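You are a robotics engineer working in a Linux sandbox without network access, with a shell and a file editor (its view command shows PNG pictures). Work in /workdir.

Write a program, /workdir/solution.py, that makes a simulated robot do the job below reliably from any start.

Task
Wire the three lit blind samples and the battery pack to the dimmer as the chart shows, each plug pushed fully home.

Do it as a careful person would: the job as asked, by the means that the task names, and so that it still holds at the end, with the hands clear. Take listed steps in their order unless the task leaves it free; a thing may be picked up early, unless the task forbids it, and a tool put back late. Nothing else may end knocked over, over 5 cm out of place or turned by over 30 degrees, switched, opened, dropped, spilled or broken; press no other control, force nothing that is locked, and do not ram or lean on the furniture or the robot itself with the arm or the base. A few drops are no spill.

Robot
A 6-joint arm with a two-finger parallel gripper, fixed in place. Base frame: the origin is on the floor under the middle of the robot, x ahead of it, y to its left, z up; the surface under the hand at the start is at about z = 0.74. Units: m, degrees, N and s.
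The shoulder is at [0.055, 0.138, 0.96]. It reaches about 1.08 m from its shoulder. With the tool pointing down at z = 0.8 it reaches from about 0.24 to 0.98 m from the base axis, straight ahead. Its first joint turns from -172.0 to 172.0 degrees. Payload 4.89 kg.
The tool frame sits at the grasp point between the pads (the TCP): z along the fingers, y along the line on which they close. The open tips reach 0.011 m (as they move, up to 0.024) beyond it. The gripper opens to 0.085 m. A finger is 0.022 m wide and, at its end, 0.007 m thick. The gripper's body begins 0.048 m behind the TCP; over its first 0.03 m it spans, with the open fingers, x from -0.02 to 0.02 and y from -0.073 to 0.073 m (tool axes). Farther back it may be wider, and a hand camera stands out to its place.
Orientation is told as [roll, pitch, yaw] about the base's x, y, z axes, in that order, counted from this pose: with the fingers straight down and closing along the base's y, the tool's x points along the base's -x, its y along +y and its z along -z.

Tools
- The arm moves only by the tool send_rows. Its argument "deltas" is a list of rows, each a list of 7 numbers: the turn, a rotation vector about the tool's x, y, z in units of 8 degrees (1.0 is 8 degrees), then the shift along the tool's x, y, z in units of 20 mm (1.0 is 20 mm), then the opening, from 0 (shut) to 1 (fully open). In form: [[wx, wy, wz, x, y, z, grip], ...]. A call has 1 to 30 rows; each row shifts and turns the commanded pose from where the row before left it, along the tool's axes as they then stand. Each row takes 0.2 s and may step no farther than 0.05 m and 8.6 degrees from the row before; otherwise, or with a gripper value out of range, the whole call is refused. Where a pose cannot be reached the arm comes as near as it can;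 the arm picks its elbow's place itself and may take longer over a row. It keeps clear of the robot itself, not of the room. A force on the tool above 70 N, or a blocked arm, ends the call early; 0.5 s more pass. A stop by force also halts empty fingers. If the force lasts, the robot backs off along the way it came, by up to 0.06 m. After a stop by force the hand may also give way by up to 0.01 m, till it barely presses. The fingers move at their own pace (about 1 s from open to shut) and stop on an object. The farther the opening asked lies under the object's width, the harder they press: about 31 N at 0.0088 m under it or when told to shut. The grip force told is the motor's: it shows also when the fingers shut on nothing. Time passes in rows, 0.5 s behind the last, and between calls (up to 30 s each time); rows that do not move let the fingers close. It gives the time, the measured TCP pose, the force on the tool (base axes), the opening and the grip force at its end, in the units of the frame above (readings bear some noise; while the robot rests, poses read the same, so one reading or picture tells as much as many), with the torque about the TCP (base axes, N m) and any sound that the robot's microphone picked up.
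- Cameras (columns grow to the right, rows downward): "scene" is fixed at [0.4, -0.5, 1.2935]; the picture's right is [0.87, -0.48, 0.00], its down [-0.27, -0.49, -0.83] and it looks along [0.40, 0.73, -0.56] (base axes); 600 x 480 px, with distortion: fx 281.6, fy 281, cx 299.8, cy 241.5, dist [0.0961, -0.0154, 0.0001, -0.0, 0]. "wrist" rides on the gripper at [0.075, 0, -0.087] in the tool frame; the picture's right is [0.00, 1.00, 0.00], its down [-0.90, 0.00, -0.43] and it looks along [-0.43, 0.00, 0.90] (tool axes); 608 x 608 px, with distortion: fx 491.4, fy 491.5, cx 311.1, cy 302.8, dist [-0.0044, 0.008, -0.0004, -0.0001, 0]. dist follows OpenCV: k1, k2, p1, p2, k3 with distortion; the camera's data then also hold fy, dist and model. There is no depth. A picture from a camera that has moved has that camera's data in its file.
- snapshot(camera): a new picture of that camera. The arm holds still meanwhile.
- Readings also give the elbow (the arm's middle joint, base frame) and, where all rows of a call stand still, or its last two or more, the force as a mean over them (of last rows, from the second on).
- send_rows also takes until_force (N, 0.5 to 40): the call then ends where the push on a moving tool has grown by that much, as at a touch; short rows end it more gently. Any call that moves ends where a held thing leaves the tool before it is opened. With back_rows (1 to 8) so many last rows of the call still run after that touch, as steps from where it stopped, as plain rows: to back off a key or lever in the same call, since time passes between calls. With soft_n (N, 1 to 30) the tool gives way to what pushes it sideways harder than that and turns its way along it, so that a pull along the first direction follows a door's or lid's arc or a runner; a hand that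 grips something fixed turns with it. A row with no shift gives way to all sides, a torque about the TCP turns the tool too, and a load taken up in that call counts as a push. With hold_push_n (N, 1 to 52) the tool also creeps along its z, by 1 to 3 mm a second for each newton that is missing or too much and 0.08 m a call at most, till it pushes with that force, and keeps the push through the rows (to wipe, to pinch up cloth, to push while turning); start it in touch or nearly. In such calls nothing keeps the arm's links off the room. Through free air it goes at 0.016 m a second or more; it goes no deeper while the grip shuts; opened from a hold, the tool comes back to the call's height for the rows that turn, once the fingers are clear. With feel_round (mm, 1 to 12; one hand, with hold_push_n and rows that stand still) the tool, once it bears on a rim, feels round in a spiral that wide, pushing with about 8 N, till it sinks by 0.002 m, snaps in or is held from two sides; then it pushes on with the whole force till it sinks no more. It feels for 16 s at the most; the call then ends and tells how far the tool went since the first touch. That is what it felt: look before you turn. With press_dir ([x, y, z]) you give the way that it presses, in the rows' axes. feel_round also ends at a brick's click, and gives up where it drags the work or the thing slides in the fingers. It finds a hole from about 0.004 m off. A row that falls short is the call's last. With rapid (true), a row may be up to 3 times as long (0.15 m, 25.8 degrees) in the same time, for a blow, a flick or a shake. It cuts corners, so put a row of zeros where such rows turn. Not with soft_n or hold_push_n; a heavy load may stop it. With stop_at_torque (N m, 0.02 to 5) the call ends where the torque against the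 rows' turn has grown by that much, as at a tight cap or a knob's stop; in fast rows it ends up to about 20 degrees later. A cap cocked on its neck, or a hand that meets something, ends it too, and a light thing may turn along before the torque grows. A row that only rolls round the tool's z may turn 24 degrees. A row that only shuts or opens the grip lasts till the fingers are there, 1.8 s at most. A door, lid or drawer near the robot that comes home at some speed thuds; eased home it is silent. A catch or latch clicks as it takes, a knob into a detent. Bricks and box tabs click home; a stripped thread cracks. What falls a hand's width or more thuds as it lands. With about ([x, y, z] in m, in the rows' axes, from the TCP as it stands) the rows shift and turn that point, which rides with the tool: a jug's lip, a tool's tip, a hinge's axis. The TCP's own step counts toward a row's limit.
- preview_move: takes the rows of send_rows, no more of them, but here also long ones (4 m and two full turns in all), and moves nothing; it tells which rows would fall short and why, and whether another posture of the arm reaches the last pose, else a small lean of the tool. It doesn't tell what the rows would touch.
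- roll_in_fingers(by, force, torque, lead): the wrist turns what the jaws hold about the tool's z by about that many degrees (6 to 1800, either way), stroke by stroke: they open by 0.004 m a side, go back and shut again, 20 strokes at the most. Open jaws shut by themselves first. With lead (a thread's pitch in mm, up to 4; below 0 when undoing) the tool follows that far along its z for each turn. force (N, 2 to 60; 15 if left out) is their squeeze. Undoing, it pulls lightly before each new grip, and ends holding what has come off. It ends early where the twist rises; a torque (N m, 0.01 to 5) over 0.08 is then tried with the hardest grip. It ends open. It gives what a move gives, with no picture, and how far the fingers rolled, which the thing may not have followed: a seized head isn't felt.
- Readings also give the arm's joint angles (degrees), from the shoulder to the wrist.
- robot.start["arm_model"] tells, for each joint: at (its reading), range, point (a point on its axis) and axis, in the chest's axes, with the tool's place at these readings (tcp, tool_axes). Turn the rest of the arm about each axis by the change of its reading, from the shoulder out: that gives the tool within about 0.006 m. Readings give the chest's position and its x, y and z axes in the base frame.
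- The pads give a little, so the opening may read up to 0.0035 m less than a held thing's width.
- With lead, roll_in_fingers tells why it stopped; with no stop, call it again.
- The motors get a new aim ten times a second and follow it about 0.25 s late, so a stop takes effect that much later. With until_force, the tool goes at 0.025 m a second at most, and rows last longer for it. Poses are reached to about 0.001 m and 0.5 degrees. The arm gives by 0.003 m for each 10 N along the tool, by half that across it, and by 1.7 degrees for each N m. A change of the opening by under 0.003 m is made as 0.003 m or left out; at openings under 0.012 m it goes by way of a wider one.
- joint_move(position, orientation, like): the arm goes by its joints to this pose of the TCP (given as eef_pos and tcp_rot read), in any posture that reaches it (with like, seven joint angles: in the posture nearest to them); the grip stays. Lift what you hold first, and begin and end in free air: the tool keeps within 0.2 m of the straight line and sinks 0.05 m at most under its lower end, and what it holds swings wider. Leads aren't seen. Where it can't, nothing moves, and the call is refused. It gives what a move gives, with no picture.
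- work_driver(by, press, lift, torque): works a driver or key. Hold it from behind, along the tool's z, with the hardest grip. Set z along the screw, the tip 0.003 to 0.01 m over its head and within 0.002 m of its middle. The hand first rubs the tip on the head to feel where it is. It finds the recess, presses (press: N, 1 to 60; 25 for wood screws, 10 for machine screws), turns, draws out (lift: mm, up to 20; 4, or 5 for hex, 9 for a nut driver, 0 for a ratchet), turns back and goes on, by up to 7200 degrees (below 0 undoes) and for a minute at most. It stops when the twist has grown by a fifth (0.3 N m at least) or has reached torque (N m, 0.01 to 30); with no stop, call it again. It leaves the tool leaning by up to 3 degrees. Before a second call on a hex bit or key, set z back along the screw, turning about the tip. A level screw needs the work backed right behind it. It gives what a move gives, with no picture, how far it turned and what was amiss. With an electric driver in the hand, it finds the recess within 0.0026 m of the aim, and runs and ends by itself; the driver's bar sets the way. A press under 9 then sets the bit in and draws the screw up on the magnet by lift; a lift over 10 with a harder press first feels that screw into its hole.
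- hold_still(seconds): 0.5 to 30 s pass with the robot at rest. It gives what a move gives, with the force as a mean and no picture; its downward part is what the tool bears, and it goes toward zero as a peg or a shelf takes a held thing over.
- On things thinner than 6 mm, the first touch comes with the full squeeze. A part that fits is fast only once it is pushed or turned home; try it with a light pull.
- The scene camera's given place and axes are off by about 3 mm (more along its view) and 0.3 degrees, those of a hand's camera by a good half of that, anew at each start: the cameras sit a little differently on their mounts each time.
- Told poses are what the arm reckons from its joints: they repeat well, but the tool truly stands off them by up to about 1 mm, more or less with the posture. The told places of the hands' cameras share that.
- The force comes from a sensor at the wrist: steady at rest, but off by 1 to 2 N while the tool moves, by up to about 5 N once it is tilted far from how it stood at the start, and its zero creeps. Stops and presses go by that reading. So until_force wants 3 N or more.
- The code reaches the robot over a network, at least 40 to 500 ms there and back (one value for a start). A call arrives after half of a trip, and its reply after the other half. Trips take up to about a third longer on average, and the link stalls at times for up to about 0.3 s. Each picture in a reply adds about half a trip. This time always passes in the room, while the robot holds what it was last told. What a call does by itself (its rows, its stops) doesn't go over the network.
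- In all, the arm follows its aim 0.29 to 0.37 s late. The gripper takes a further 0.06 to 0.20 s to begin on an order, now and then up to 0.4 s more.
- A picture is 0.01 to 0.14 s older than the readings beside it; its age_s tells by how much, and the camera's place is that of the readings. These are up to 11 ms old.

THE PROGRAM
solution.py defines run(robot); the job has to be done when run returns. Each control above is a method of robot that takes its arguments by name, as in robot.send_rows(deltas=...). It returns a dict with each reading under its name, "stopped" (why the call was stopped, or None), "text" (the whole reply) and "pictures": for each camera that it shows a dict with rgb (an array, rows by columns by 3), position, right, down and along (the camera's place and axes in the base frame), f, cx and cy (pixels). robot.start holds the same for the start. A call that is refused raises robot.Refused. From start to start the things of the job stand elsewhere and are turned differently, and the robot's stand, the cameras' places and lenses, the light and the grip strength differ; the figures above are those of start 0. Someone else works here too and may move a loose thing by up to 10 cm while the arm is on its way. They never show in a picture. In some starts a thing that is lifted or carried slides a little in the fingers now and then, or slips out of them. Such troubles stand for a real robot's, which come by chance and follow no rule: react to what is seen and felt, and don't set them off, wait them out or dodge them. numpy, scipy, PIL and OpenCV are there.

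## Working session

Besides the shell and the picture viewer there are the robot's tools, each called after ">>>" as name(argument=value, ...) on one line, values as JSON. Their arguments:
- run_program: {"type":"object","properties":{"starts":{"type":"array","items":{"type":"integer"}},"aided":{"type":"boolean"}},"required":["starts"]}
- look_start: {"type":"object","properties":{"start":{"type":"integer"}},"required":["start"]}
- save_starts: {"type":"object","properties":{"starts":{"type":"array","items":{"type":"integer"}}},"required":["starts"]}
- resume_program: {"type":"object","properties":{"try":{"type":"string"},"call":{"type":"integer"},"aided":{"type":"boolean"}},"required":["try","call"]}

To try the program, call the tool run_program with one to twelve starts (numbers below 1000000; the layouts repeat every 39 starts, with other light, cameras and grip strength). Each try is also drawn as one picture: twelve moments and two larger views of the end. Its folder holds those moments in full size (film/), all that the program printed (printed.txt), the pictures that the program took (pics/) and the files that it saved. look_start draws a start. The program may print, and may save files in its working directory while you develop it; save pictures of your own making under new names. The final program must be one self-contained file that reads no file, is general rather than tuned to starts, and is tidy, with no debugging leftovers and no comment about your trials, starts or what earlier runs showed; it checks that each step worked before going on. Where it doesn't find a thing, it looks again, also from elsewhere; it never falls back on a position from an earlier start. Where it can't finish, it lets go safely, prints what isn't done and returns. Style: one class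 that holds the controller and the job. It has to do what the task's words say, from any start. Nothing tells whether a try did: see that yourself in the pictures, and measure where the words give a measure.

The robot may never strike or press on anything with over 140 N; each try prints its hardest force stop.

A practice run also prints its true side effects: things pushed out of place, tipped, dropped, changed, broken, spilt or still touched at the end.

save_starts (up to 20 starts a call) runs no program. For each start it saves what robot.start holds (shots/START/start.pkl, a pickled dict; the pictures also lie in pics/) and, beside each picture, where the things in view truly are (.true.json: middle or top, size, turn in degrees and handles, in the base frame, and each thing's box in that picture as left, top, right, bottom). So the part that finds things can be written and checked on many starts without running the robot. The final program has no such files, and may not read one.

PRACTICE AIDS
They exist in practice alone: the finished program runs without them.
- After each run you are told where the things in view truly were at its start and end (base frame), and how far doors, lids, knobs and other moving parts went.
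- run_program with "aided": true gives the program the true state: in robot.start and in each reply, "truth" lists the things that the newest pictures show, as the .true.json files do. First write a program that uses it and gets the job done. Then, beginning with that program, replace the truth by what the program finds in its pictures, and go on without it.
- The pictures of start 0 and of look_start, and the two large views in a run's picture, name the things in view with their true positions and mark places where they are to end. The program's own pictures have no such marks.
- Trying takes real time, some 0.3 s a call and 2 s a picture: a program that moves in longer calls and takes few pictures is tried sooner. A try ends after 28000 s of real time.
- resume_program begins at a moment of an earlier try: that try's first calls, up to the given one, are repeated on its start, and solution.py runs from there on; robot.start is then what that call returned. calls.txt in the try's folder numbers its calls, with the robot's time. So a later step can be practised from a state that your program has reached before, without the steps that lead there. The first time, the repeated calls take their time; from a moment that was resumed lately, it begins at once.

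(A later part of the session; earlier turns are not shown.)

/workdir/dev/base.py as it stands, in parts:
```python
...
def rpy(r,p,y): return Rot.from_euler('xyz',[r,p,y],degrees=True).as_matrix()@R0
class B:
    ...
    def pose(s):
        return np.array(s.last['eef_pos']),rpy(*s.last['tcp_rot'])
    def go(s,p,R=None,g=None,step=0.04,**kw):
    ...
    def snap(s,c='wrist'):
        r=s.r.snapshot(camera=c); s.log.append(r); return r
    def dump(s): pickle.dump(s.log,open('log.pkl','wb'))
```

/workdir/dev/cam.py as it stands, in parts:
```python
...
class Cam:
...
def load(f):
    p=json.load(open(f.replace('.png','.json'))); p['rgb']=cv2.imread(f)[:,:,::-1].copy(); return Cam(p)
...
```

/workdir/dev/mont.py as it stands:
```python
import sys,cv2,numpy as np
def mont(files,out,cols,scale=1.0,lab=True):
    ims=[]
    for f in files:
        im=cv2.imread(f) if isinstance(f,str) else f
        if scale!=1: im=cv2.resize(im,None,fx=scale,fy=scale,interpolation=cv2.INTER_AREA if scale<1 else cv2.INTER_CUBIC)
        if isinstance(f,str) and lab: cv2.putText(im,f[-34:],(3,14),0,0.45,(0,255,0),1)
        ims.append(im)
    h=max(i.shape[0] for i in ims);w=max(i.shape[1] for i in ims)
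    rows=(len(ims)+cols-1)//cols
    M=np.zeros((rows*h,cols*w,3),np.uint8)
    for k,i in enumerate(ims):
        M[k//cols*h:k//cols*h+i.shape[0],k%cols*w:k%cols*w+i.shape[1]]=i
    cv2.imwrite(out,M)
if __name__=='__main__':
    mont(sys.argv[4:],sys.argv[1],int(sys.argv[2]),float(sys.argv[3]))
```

View /workdir/dev/a.png

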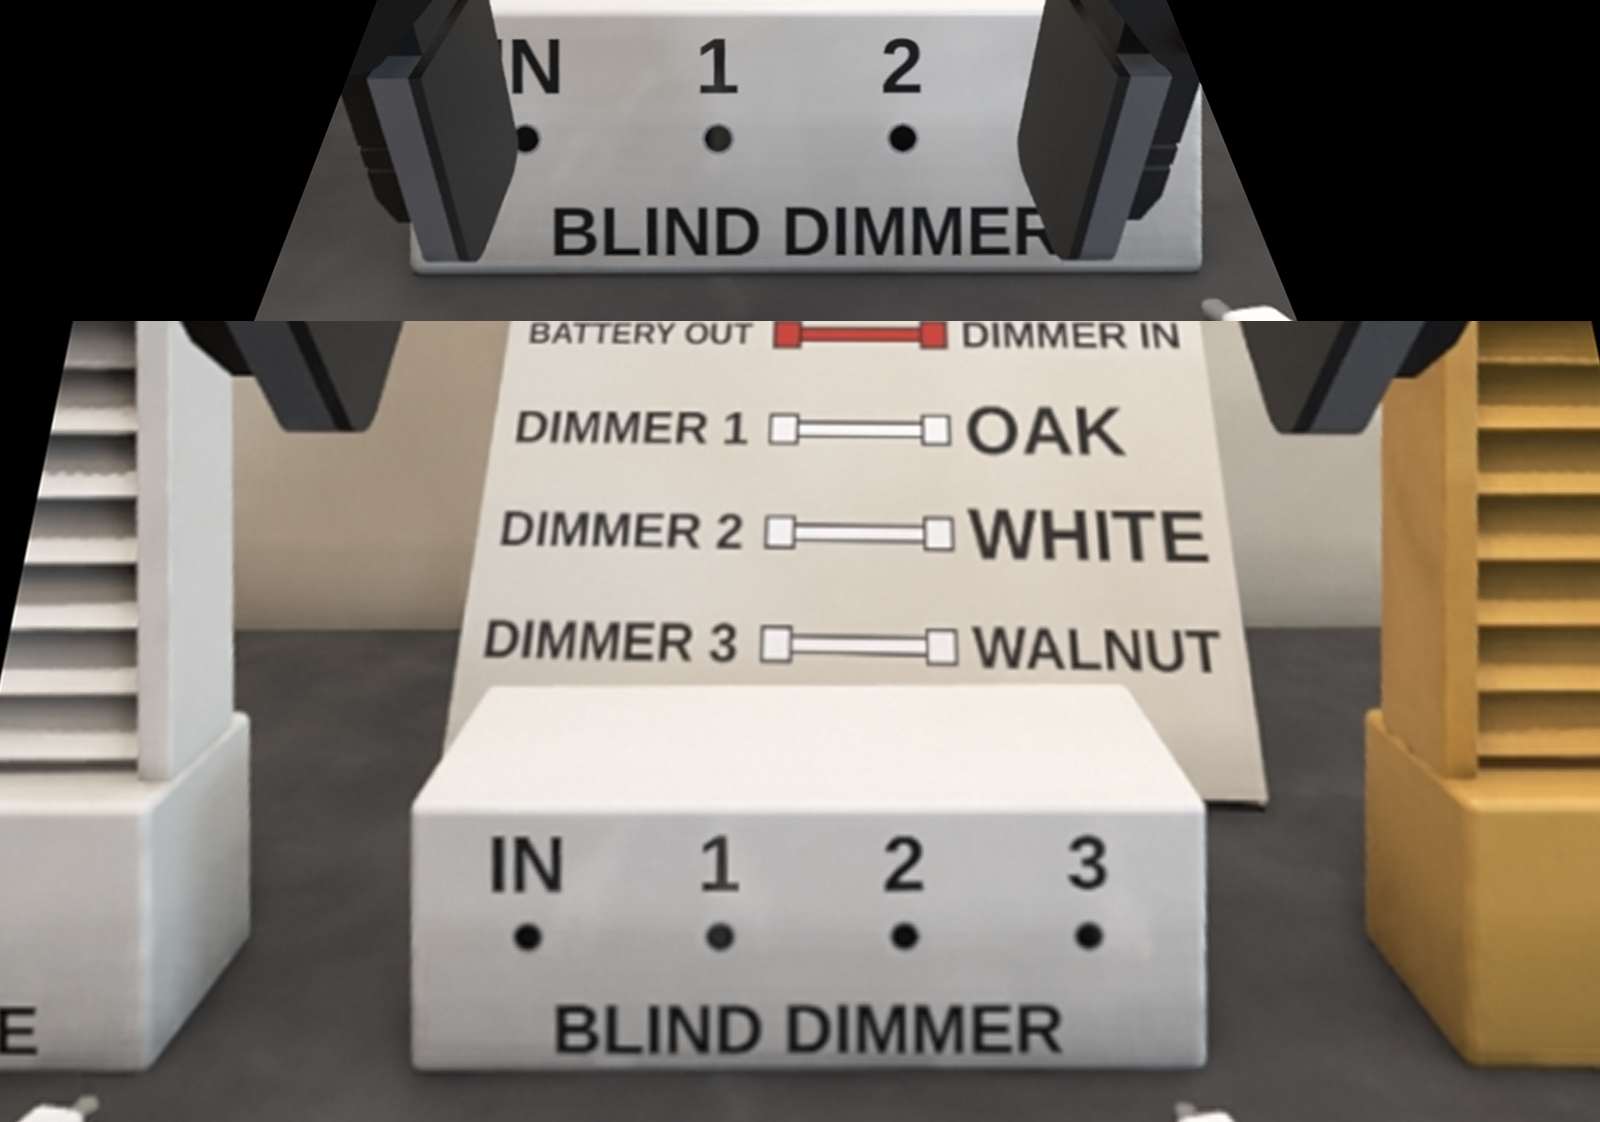

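View /workdir/dev/b.png

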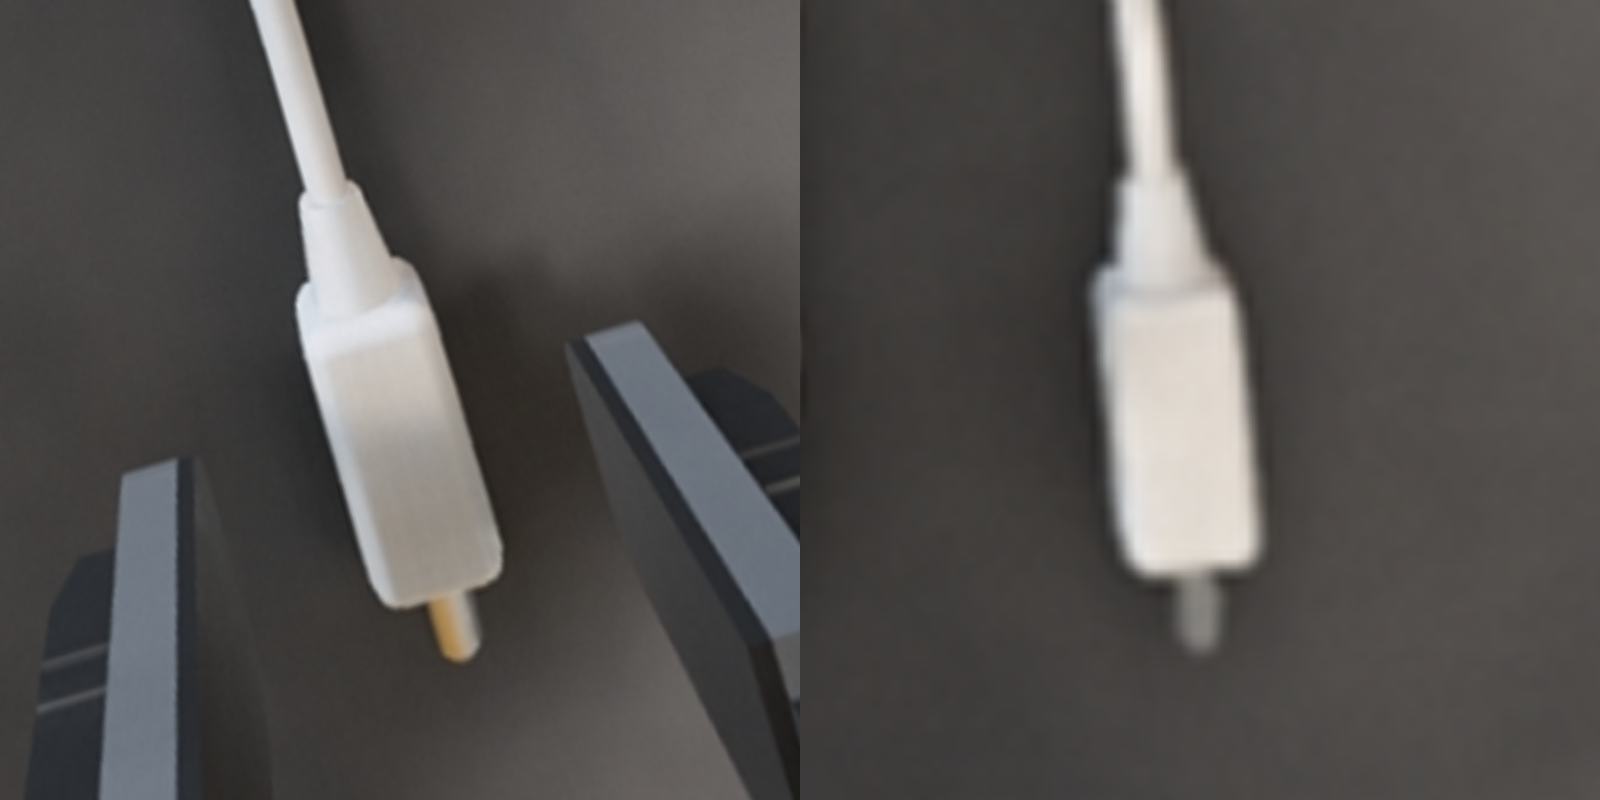

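```bash
cd /workdir; cat dev/base.py > solution.py; cat >> solution.py <<'E'
def plugs(b):
    r=b.snap('scene')
    for t in r['truth'] if isinstance(r['truth'],list) else r['truth']['things']:
        if 'plug' in t['name'] and t['centre'][1]<0.16: print('   ',t)
def run(robot):
    b=B(robot)
    TH=20
    R=rpy(0,-TH,16)
    c=np.array([0.611,-0.02,0.74+0.001+0.0038])
    p=c-R[:,2]*0.0245
    b.go(p+[0,0,0.1],R,g=0.35); b.snap()
    b.go(p+[0,0,0.02],R); b.snap()
    r=b.go(p-[0,0,0.005],R,until_force=4,step=0.005); print(r['text'])
    q=b.pose()[0]
    r=robot.hold_still(seconds=0.5); print(r['text']); b.last=r
    b.go(q+[0,0,0.001],R); b.snap()
    r=b.go(q+[0,0,0.001],R,g=0); print(r['text']); b.snap(); plugs(b)
    off=R.T@(np.array([0.611,-0.02,0.7465])-b.pose()[0]); print('off',off)
    b.go(q+[0,0,0.03],R); b.snap(); plugs(b)
    R=rpy(0,-TH,0)
    hole=np.array([0.750,0.128,0.7745])
    home=hole-[0.014,0,0]-R@off
    b.go(home-[0.05,0,0],R); b.snap(); plugs(b)
    b.go(home-[0.015,0,0],R); b.snap(); plugs(b)
    for d in (0.011,0.009,0.007,0.005,0.003,0.001,-0.001,-0.003,-0.005):
        r=b.go(home-[d,0,0],R,until_force=25); print(r['text']); plugs(b)
    b.snap()
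    b.go(b.pose()[0],R,g=0.35); b.snap(); plugs(b)
    b.go(b.pose()[0]+[0,0,0.05],R); b.snap()
    b.go([0.55,0.0,1.1],rpy(0,20,0),g=1); b.snap(); plugs(b)
    b.dump()
E
```

```text
(no output)
```

>>> run_program(starts=[0], aided=true)

```text
start 0: the program ran to its end; ended at 29 s after 47 calls; force stops 0; side effects: none; picture: runs/005_start0/film.png
truly, at the start (base frame, m): red lead middle [0.556, 0.536, 0.743]; red plug middle [0.694, 0.583, 0.746], turned -102.0 degrees; red plug middle [0.662, 0.437, 0.746], turned -102.0 degrees; white lead middle [0.573, 0.318, 0.743]; white plug middle [0.708, 0.373, 0.746], turned -100.0 degrees; white plug middle [0.683, 0.22, 0.746], turned -98.0 degrees; white lead middle [0.57, 0.17, 0.744]; white plug middle [0.681, 0.267, 0.746], turned -85.0 degrees; white plug middle [0.705, 0.109, 0.746], turned -80.0 degrees; white lead middle [0.512, -0.127, 0.743]; white plug middle [0.611, -0.02, 0.746], turned -74.0 degrees; white plug middle [0.653, -0.164, 0.746], turned -74.0 degrees
truly, at the end (base frame, m): red lead middle [0.556, 0.536, 0.743]; red plug middle [0.694, 0.583, 0.746], turned -102.0 degrees; red plug middle [0.662, 0.437, 0.746], turned -102.0 degrees; white lead middle [0.573, 0.318, 0.743]; white plug middle [0.708, 0.373, 0.746], turned -100.0 degrees; white plug middle [0.683, 0.22, 0.746], turned -98.0 degrees; white lead middle [0.57, 0.17, 0.744]; white plug middle [0.681, 0.267, 0.746], turned -85.0 degrees; white plug middle [0.705, 0.109, 0.746], turned -80.0 degrees; white lead middle [0.591, 0.014, 0.749]; white plug middle [0.735, 0.129, 0.775], turned -88.0 degrees; white plug middle [0.654, -0.161, 0.746], turned -128.0 degrees
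0.782]}
    {'name': 'white plug', 'centre': [0.654, -0.161, 0.746], 'size': [0.013, 0.013, 0.048], 'yaw': -128.0, 'tilt': 90, 'foot_top_z': [0.74, 0.753]}
go [0.7325 0.1281 0.795 ] -> [0.7304, 0.1294, 0.7947] [0.1, -19.3, 0.1] [-34.0, 23.4, 7.6] None [] 22.8 [-0.6, 37.0, 0.0, 105.2, 161.5, 89.6, -0.6]
clock: 22.8
eef_pos: [0.7304, 0.1294, 0.7947]
tcp_rot: [0.1, -19.3, 0.1]
wrist_force: [-34.0, 23.4, 7.6]
ft_torque: [0.55, 0.53, 0.36]
finger_gap: 0.0133
gripper_force: 30.6
joint angles: [-0.6, 37.0, 0.0, 105.2, 161.5, 89.6, -0.6]
elbow: [0.3159, 0.0052, 1.2999]
joints allow a turn about the tool's z of: [170.0, -170.0]
chest position: [-0.0007, 0.0004, 0.96]
chest axes: [[1.0, 0.0, 0.001], [0.0, 1.0, -0.0005], [-0.001, 0.0005, 1.0]]
    {'name': 'white plug', 'centre': [0.705, 0.109, 0.746], 'size': [0.013, 0.013, 0.048], 'yaw': -80.0, 'tilt': 90, 'foot_top_z': [0.74, 0.753]}
    {'name': 'white plug', 'centre': [0.735, 0.13, 0.775], 'size': [0.013, 0.013, 0.048], 'yaw': -89.0, 'tilt': 90, 'foot_top_z': [0.768, 0.782]}
    {'name': 'white plug', 'centre': [0.654, -0.161, 0.746], 'size': [0.013, 0.013, 0.048], 'yaw': -128.0, 'tilt': 90, 'foot_top_z': [0.74, 0.753]}
go [0.7304 0.1294 0.7947] -> [0.7307, 0.121, 0.7939] [-1.0, -20.1, 0.1] [-34.6, 2.2, 5.0] None [] 25.4 [-0.9, 37.1, 0.0, 105.9, 163.0, 90.7, -0.9]
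    {'name': 'white plug', 'centre': [0.705, 0.109, 0.746], 'size': [0.013, 0.013, 0.048], 'yaw': -80.0, 'tilt': 90, 'foot_top_z': [0.74, 0.753]}
    {'name': 'white plug', 'centre': [0.735, 0.13, 0.775], 'size': [0.013, 0.013, 0.048], 'yaw': -89.0, 'tilt': 90, 'foot_top_z': [0.768, 0.782]}
    {'name': 'white plug', 'centre': [0.654, -0.161, 0.746], 'size': [0.013, 0.013, 0.048], 'yaw': -128.0, 'tilt': 90, 'foot_top_z': [0.74, 0.753]}
go [0.7307 0.121  0.8439] -> [0.7404, 0.1193, 0.8435] [-0.6, -21.2, -0.9] [-0.2, -0.7, 0.3] None [] 26.6 [-1.0, 32.5, 0.0, 104.2, 157.9, 90.5, -0.2]
go [0.55 0.   1.1 ] -> [0.5481, -0.0011, 1.0981] [0.2, 19.4, 0.1] [0.4, -0.2, -1.3] None [] 29.2 [-13.8, 9.0, 0.0, 84.1, 74.2, 94.4, -13.1]
    {'name': 'white plug', 'centre': [0.705, 0.109, 0.746], 'size': [0.013, 0.013, 0.048], 'yaw': -80.0, 'tilt': 90, 'foot_top_z': [0.74, 0.753]}
    {'name': 'white plug', 'centre': [0.735, 0.129, 0.775], 'size': [0.013, 0.013, 0.048], 'yaw': -88.0, 'tilt': 90, 'foot_top_z': [0.768, 0.782]}
    {'name': 'white plug', 'centre': [0.654, -0.161, 0.746], 'size': [0.013, 0.013, 0.048], 'yaw': -128.0, 'tilt': 90, 'foot_top_z': [0.74, 0.753]}
```

```bash
cd /workdir; grep -v -E "^(chest|elbow|joint|clock|eef_pos|tcp_rot|wrist_force)" runs/005_start0/printed.txt | grep -v "0.705, 0.109" | sed "s/'size': \[0.013, 0.013, 0.048\], //; s/'name': 'white plug', //" | cut -c1-170; python3 dev/mont.py dev/a.png 4 0.75 runs/005_start0/pics/0{0[1-9],[1-9]?}_wrist.png
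```

```text
go [ 0.6029 -0.0223  0.8678] -> [0.6025, -0.0222, 0.8678] [0.1, -20.1, 16.2] [-0.2, 0.3, 0.2] None [] 2.5 [-22.4, 14.0, 0.0, 127.1, 157.0, 77.6, -36.8]
go [ 0.6029 -0.0223  0.7878] -> [0.6036, -0.0226, 0.7879] [0.0, -20.1, 15.7] [-0.4, -0.5, 0.2] None [] 3.7 [-22.3, 25.7, 0.0, 129.3, 171.1, 77.8, -36.2]
go [ 0.6029 -0.0223  0.7628] -> [0.603, -0.0224, 0.7658] [-0.3, -19.7, 16.3] [-0.1, 0.1, 1.1] stopped in row 6: the force on the tool changed by as much as was asked; the
ft_torque: [0.03, -0.03, 0.04]
finger_gap: 0.03
gripper_force: 0.5
stopped in row 6: the force on the tool changed by as much as was asked; the commanded pose now lies on the row's line, as far along as the tool got
mean force: [-0.08, -0.21, 0.69]
ft_torque: [0.09, -0.03, 0.06]
finger_gap: 0.03
gripper_force: 0.1
go [ 0.603  -0.0224  0.7668] -> [0.6028, -0.0222, 0.7669] [0.1, -20.1, 16.1] [-0.7, -0.9, -0.4] None [] 7.9 [-22.4, 29.0, 0.0, 129.5, 174.5, 77.6, -36.8]
go [ 0.603  -0.0224  0.7668] -> [0.6028, -0.0222, 0.767] [0.1, -20.1, 15.6] [-0.3, -0.5, 0.1] None [] 9.5 [-22.3, 29.0, 0.0, 129.6, 174.7, 77.8, -36.2]
ft_torque: [0.08, -0.1, 0.05]
finger_gap: 0.0129
gripper_force: 30.9
    {'centre': [0.611, -0.02, 0.747], 'yaw': -75.0, 'tilt': 90, 'foot_top_z': [0.74, 0.753]}
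    {'centre': [0.653, -0.164, 0.746], 'yaw': -74.0, 'tilt': 90, 'foot_top_z': [0.74, 0.753]}
off [-0.0009654  -0.00014545  0.02216702]
go [ 0.603  -0.0224  0.7958] -> [0.6029, -0.0222, 0.7953] [0.1, -20.1, 16.1] [-0.2, -0.7, -0.9] None [] 10.6 [-22.4, 24.5, 0.0, 129.3, 169.7, 77.6, -36.8]
    {'centre': [0.611, -0.02, 0.775], 'yaw': -74.0, 'tilt': 90, 'foot_top_z': [0.768, 0.781]}
    {'centre': [0.653, -0.164, 0.746], 'yaw': -74.0, 'tilt': 90, 'foot_top_z': [0.74, 0.753]}
go [0.6775 0.1281 0.795 ] -> [0.6778, 0.1281, 0.7947] [-0.2, -19.8, -0.1] [-0.3, 0.0, -0.4] None [] 12.5 [-0.5, 32.5, 0.0, 114.7, 167.1, 90.1, -0.4]
    {'centre': [0.686, 0.128, 0.774], 'yaw': -90.0, 'tilt': 90, 'foot_top_z': [0.768, 0.781]}
    {'centre': [0.654, -0.162, 0.746], 'yaw': -119.0, 'tilt': 90, 'foot_top_z': [0.74, 0.753]}
go [0.7125 0.1281 0.795 ] -> [0.7126, 0.1279, 0.7948] [-0.2, -19.9, 0.4] [-0.5, -0.8, -0.6] None [] 13.6 [-0.6, 35.3, 0.0, 108.9, 164.2, 89.8, -0.9]
    {'centre': [0.721, 0.128, 0.775], 'yaw': -90.0, 'tilt': 90, 'foot_top_z': [0.768, 0.781]}
    {'centre': [0.654, -0.161, 0.746], 'yaw': -124.0, 'tilt': 90, 'foot_top_z': [0.74, 0.753]}
go [0.7165 0.1281 0.795 ] -> [0.7163, 0.1282, 0.795] [0.3, -20.2, -0.2] [-0.6, -0.4, 0.1] None [] 14.7 [-0.7, 35.7, 0.0, 108.5, 164.4, 89.6, -0.4]
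ft_torque: [0.03, -0.1, 0.06]
finger_gap: 0.0129
gripper_force: 30.8
    {'centre': [0.725, 0.128, 0.774], 'yaw': -90.0, 'tilt': 90, 'foot_top_z': [0.768, 0.781]}
    {'centre': [0.654, -0.161, 0.746], 'yaw': -125.0, 'tilt': 90, 'foot_top_z': [0.74, 0.753]}
go [0.7185 0.1281 0.795 ] -> [0.7178, 0.1283, 0.7947] [-0.2, -19.8, 0.0] [-2.7, 0.1, 0.1] None [] 15.7 [-0.5, 35.8, 0.0, 107.9, 163.6, 90.0, -0.4]
ft_torque: [0.1, -0.03, 0.08]
finger_gap: 0.0129
gripper_force: 30.9
    {'centre': [0.726, 0.128, 0.774], 'yaw': -90.0, 'tilt': 90, 'foot_top_z': [0.768, 0.781]}
    {'centre': [0.654, -0.161, 0.746], 'yaw': -125.0, 'tilt': 90, 'foot_top_z': [0.74, 0.753]}
go [0.7205 0.1281 0.795 ] -> [0.7187, 0.1286, 0.7952] [0.4, -19.6, -0.1] [-8.4, 1.8, 0.1] None [] 16.7 [-0.7, 35.8, 0.0, 107.7, 163.2, 89.4, -0.6]
ft_torque: [0.13, 0.07, 0.12]
finger_gap: 0.0129
gripper_force: 30.4
    {'centre': [0.727, 0.129, 0.775], 'yaw': -90.0, 'tilt': 90, 'foot_top_z': [0.768, 0.781]}
    {'centre': [0.654, -0.161, 0.746], 'yaw': -126.0, 'tilt': 90, 'foot_top_z': [0.74, 0.753]}
go [0.7225 0.1281 0.795 ] -> [0.7222, 0.1297, 0.7952] [0.2, -20.1, 0.4] [-10.1, 4.7, 1.7] None [] 17.7 [-0.6, 36.1, 0.0, 107.3, 163.5, 89.5, -0.9]
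ft_torque: [0.18, 0.07, 0.23]
finger_gap: 0.0129
gripper_force: 31.1
    {'centre': [0.73, 0.13, 0.775], 'yaw': -89.0, 'tilt': 90, 'foot_top_z': [0.768, 0.781]}
    {'centre': [0.654, -0.161, 0.746], 'yaw': -126.0, 'tilt': 90, 'foot_top_z': [0.74, 0.753]}
go [0.7245 0.1281 0.795 ] -> [0.725, 0.1297, 0.7956] [0.1, -19.8, 0.2] [-9.9, 9.6, 0.3] None [] 18.7 [-0.5, 36.4, 0.0, 106.7, 162.8, 89.7, -0.6]
ft_torque: [0.38, 0.06, 0.38]
finger_gap: 0.0129
gripper_force: 31.3
    {'centre': [0.733, 0.13, 0.775], 'yaw': -90.0, 'tilt': 90, 'foot_top_z': [0.768, 0.782]}
    {'centre': [0.654, -0.161, 0.746], 'yaw': -127.0, 'tilt': 90, 'foot_top_z': [0.74, 0.753]}
go [0.7265 0.1281 0.795 ] -> [0.7259, 0.1297, 0.7952] [0.3, -20.4, 0.0] [-10.1, 12.5, 2.1] None [] 19.7 [-0.6, 36.5, 0.0, 106.8, 163.7, 89.4, -0.5]
ft_torque: [0.41, 0.01, 0.43]
finger_gap: 0.0129
gripper_force: 31.3
heard: snap
    {'centre': [0.735, 0.13, 0.775], 'yaw': -90.0, 'tilt': 90, 'foot_top_z': [0.768, 0.782]}
    {'centre': [0.654, -0.161, 0.746], 'yaw': -127.0, 'tilt': 90, 'foot_top_z': [0.74, 0.753]}
go [0.7285 0.1281 0.795 ] -> [0.7264, 0.1296, 0.7954] [0.2, -19.9, 0.1] [-16.9, 17.4, 3.2] None [] 20.7 [-0.6, 36.5, 0.0, 106.4, 162.8, 89.6, -0.6]
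ft_torque: [0.43, 0.04, 0.42]
finger_gap: 0.0133
gripper_force: 30.7
    {'centre': [0.735, 0.13, 0.775], 'yaw': -90.0, 'tilt': 90, 'foot_top_z': [0.768, 0.782]}
    {'centre': [0.654, -0.161, 0.746], 'yaw': -128.0, 'tilt': 90, 'foot_top_z': [0.74, 0.753]}
go [0.7305 0.1281 0.795 ] -> [0.7268, 0.1297, 0.7955] [0.2, -19.4, 0.1] [-27.0, 19.2, 5.2] None [] 21.7 [-0.6, 36.6, 0.0, 106.0, 161.9, 89.5, -0.6]
ft_torque: [0.44, 0.21, 0.42]
finger_gap: 0.0133
gripper_force: 30.2
    {'centre': [0.735, 0.13, 0.775], 'yaw': -90.0, 'tilt': 90, 'foot_top_z': [0.768, 0.782]}
    {'centre': [0.654, -0.161, 0.746], 'yaw': -128.0, 'tilt': 90, 'foot_top_z': [0.74, 0.753]}
go [0.7325 0.1281 0.795 ] -> [0.7304, 0.1294, 0.7947] [0.1, -19.3, 0.1] [-34.0, 23.4, 7.6] None [] 22.8 [-0.6, 37.0, 0.0, 105.2, 161.5, 89.6, -0.6]
ft_torque: [0.55, 0.53, 0.36]
finger_gap: 0.0133
gripper_force: 30.6
    {'centre': [0.735, 0.13, 0.775], 'yaw': -89.0, 'tilt': 90, 'foot_top_z': [0.768, 0.782]}
    {'centre': [0.654, -0.161, 0.746], 'yaw': -128.0, 'tilt': 90, 'foot_top_z': [0.74, 0.753]}
go [0.7304 0.1294 0.7947] -> [0.7307, 0.121, 0.7939] [-1.0, -20.1, 0.1] [-34.6, 2.2, 5.0] None [] 25.4 [-0.9, 37.1, 0.0, 105.9, 163.0, 90.7, -0.9]
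    {'centre': [0.735, 0.13, 0.775], 'yaw': -89.0, 'tilt': 90, 'foot_top_z': [0.768, 0.782]}
    {'centre': [0.654, -0.161, 0.746], 'yaw': -128.0, 'tilt': 90, 'foot_top_z': [0.74, 0.753]}
go [0.7307 0.121  0.8439] -> [0.7404, 0.1193, 0.8435] [-0.6, -21.2, -0.9] [-0.2, -0.7, 0.3] None [] 26.6 [-1.0, 32.5, 0.0, 104.2, 157.9, 90.5, -0.2]
go [0.55 0.   1.1 ] -> [0.5481, -0.0011, 1.0981] [0.2, 19.4, 0.1] [0.4, -0.2, -1.3] None [] 29.2 [-13.8, 9.0, 0.0, 84.1, 74.2, 94.4, -13.1]
    {'centre': [0.735, 0.129, 0.775], 'yaw': -88.0, 'tilt': 90, 'foot_top_z': [0.768, 0.782]}
    {'centre': [0.654, -0.161, 0.746], 'yaw': -128.0, 'tilt': 90, 'foot_top_z': [0.74, 0.753]}
```

View /workdir/dev/a.png

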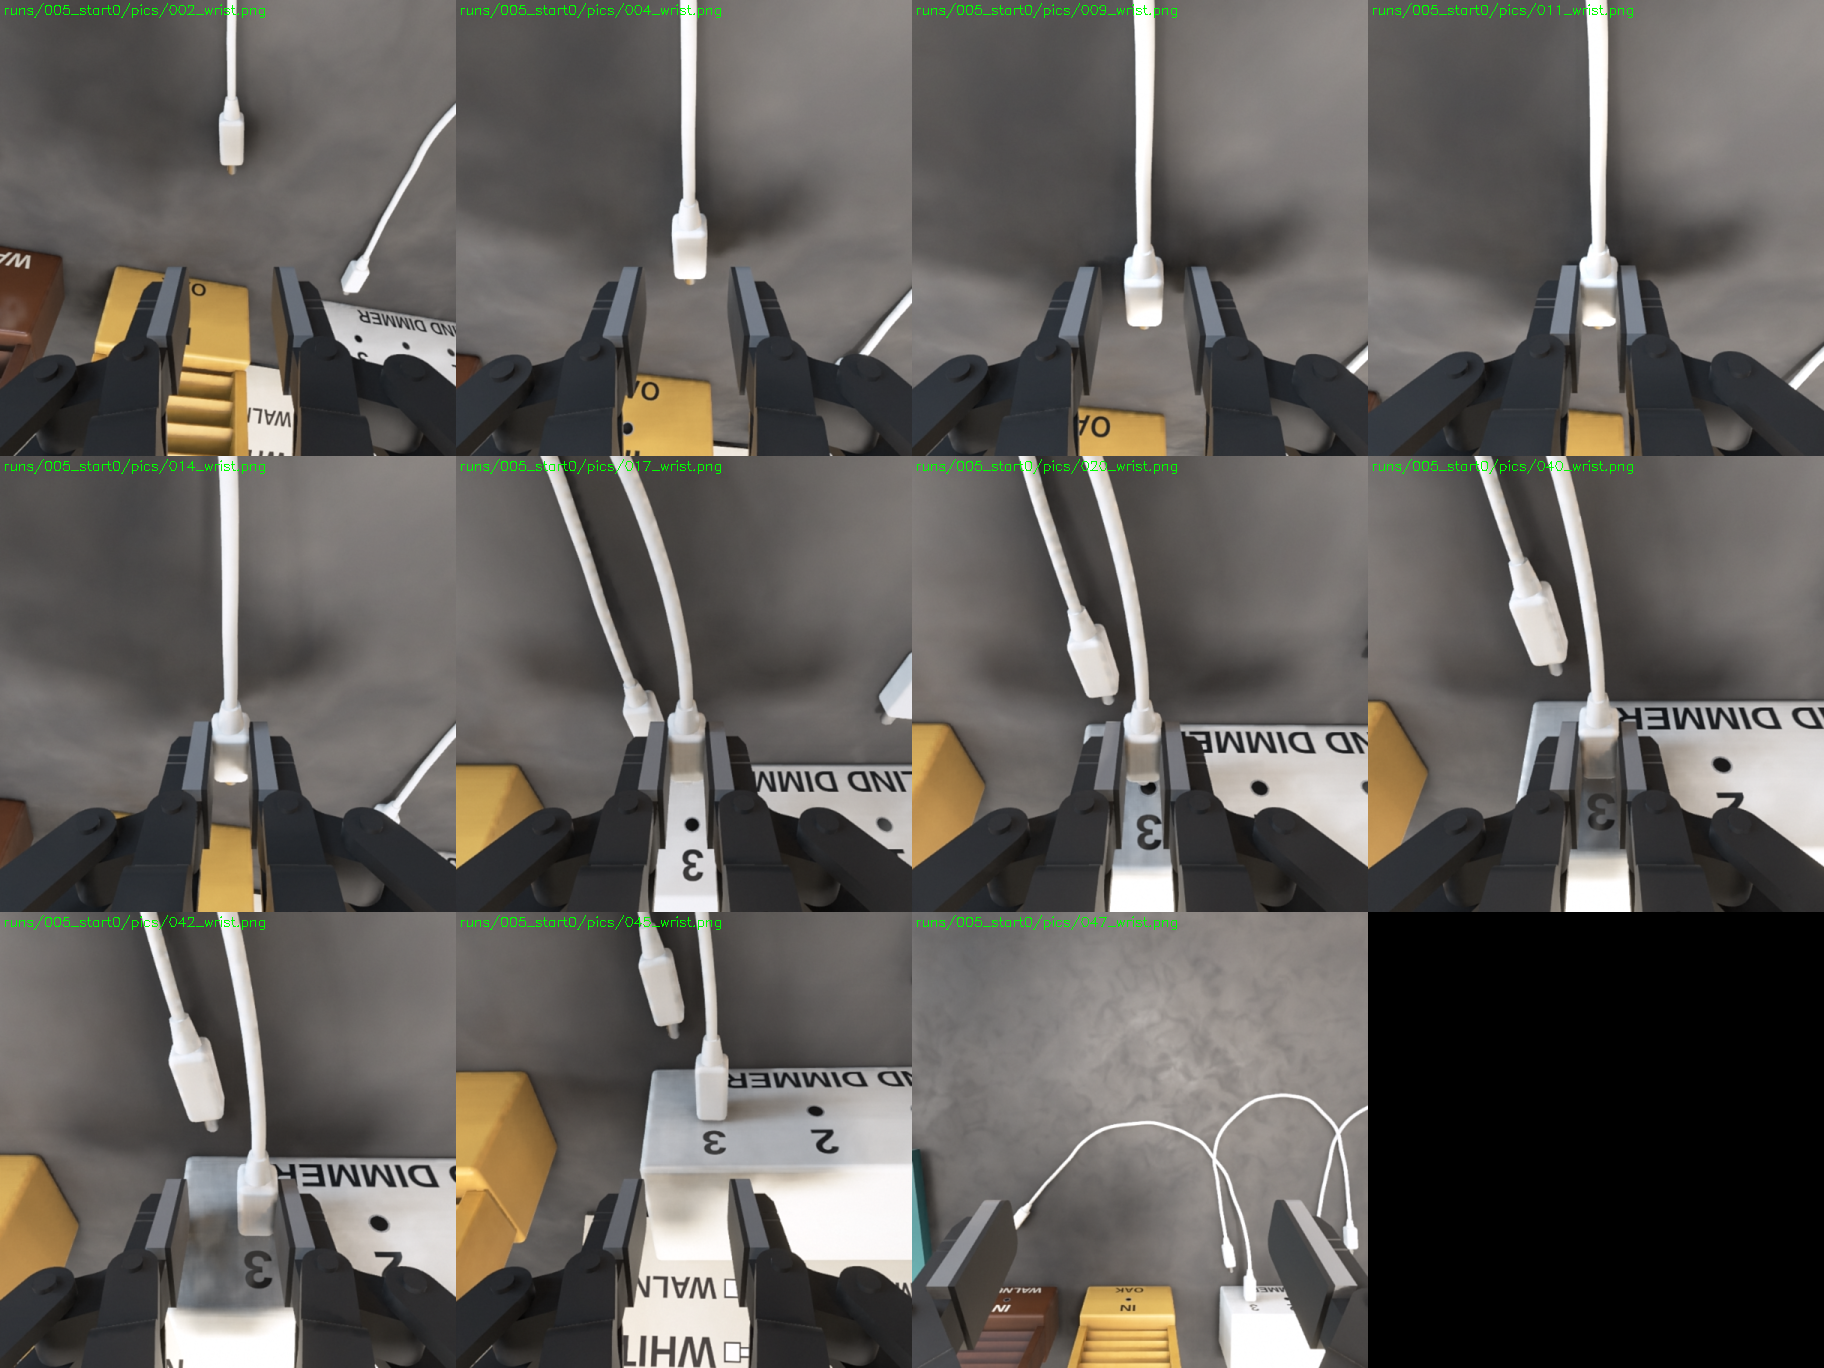

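```bash
cd /workdir; cat > dev/t2.py <<'E'
import sys;sys.path.insert(0,'dev')
from cam import *
from base import *
np.set_printoptions(precision=4,suppress=True,linewidth=150)
log=pickle.load(open('runs/004_start0/log.pkl','rb'))
P=[([0.5999, 0.1997, 0.95],[0.0, -20.0, -0.1]),([0.68, 0.2102, 0.7998],[-0.1, -24.9, 0.0]),([0.6796, 0.3994, 0.8007],[0.2, -25.0, 0.3]),([0.6805, 0.521, 0.7999],[0.0, -24.9, -0.2]),([0.68, 0.0297, 0.7999],[0.1, -25.0, -0.2]),([0.68, -0.09, 0.8003],[0.0, -25.4, -0.1]),([0.6105, -0.0202, 0.7806],[-0.1, 0.4, 16.5]),([0.5511, 0.1992, 0.9499],[0.3, -45.0, -0.6]),([0.5492, 0.2003, 1.1003],[-0.2, 24.4, -0.1])]
W=[r['pictures']['wrist'] for r in log if 'wrist' in r['pictures']]
for (p,r),w in zip(P,W):
    c=Cam(w);R=rpy(*r)
    print(R.T@(c.o-p),Rot.from_matrix(R.T@c.R).as_euler('xyz',degrees=True))
for s in range(0,39,4):
    d=pickle.load(open(f'shots/{s}/start.pkl','rb'));w=d['pictures']['wrist'];c=Cam(w);R=rpy(*d['tcp_rot'])
    print(s,w['f'],w['fy'],w['cx'],w['cy'],w['dist'],R.T@(c.o-d['eef_pos']),Rot.from_matrix(R.T@c.R).as_euler('xyz',degrees=True))
print(log[0]['truth'] and type(log[0]['truth']))
E
python3 dev/t2.py
cat dev/base.py > solution.py; cat >> solution.py <<'E'
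def run(robot):
    b=B(robot); b.log.append(robot.start)
    b.go([0.42,0.15,1.12],rpy(0,-15,0)); b.snap()
    b.go([0.42,0.40,1.12],rpy(0,-15,0)); b.snap()
    b.go([0.42,-0.10,1.12],rpy(0,-15,0)); b.snap()
    b.dump()
E
```

```text
[ 0.075  -0.0003 -0.0873] [-25.4862   0.0103  89.9957]
[ 0.0747 -0.0004 -0.0875] [-25.4639  -0.0204  90.0186]
[ 0.075  -0.0005 -0.0877] [-25.511   -0.0728  90.0208]
[ 0.0749 -0.0006 -0.0876] [-25.4925  -0.0225  89.996 ]
[ 0.0747 -0.0007 -0.0877] [-25.4452  -0.0275  90.0289]
[ 0.0751 -0.0007 -0.0877] [-25.4767   0.025   89.9737]
[ 0.075  -0.0004 -0.0877] [-25.4225  -0.0368  90.0367]
[ 0.075  -0.0005 -0.0874] [-25.5059  -0.0326  89.9536]
[ 0.0749 -0.0007 -0.0875] [-25.4201   0.014   89.9919]
0 491.4 491.5 311.1 302.8 [-0.0044  0.008  -0.0004 -0.0001  0.    ] [ 0.0751 -0.0004 -0.0876] [-25.4914  -0.0338  89.9955]
4 491.4 491.5 311.1 302.8 [-0.0044  0.008  -0.0004 -0.0001  0.    ] [ 0.0756 -0.0008 -0.0875] [-25.4298   0.0681  90.0843]
8 491.4 491.5 311.1 302.8 [-0.0044  0.008  -0.0004 -0.0001  0.    ] [ 0.0746  0.0001 -0.0877] [-25.3862  -0.0265  89.9656]
12 491.4 491.5 311.1 302.8 [-0.0044  0.008  -0.0004 -0.0001  0.    ] [ 0.0755 -0.0004 -0.0874] [-25.3659   0.0329  89.9453]
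16 491.4 491.5 311.1 302.8 [-0.0044  0.008  -0.0004 -0.0001  0.    ] [ 0.0756  0.0006 -0.0876] [-25.4402  -0.0202  90.0081]
20 491.4 491.5 311.1 302.8 [-0.0044  0.008  -0.0004 -0.0001  0.    ] [ 0.0751  0.0005 -0.0875] [-25.5195   0.0269  89.9799]
24 491.4 491.5 311.1 302.8 [-0.0044  0.008  -0.0004 -0.0001  0.    ] [ 0.0753 -0.0006 -0.0876] [-25.417    0.0076  89.9136]
28 491.4 491.5 311.1 302.8 [-0.0044  0.008  -0.0004 -0.0001  0.    ] [ 0.075   0.0004 -0.0879] [-25.4094   0.0401  90.0451]
32 491.4 491.5 311.1 302.8 [-0.0044  0.008  -0.0004 -0.0001  0.    ] [ 0.0752  0.0003 -0.0874] [-25.4557   0.0413  89.9588]
36 491.4 491.5 311.1 302.8 [-0.0044  0.008  -0.0004 -0.0001  0.    ] [ 0.0746  0.0004 -0.0877] [-25.3811  -0.0135  89.9215]
<class 'list'>
```

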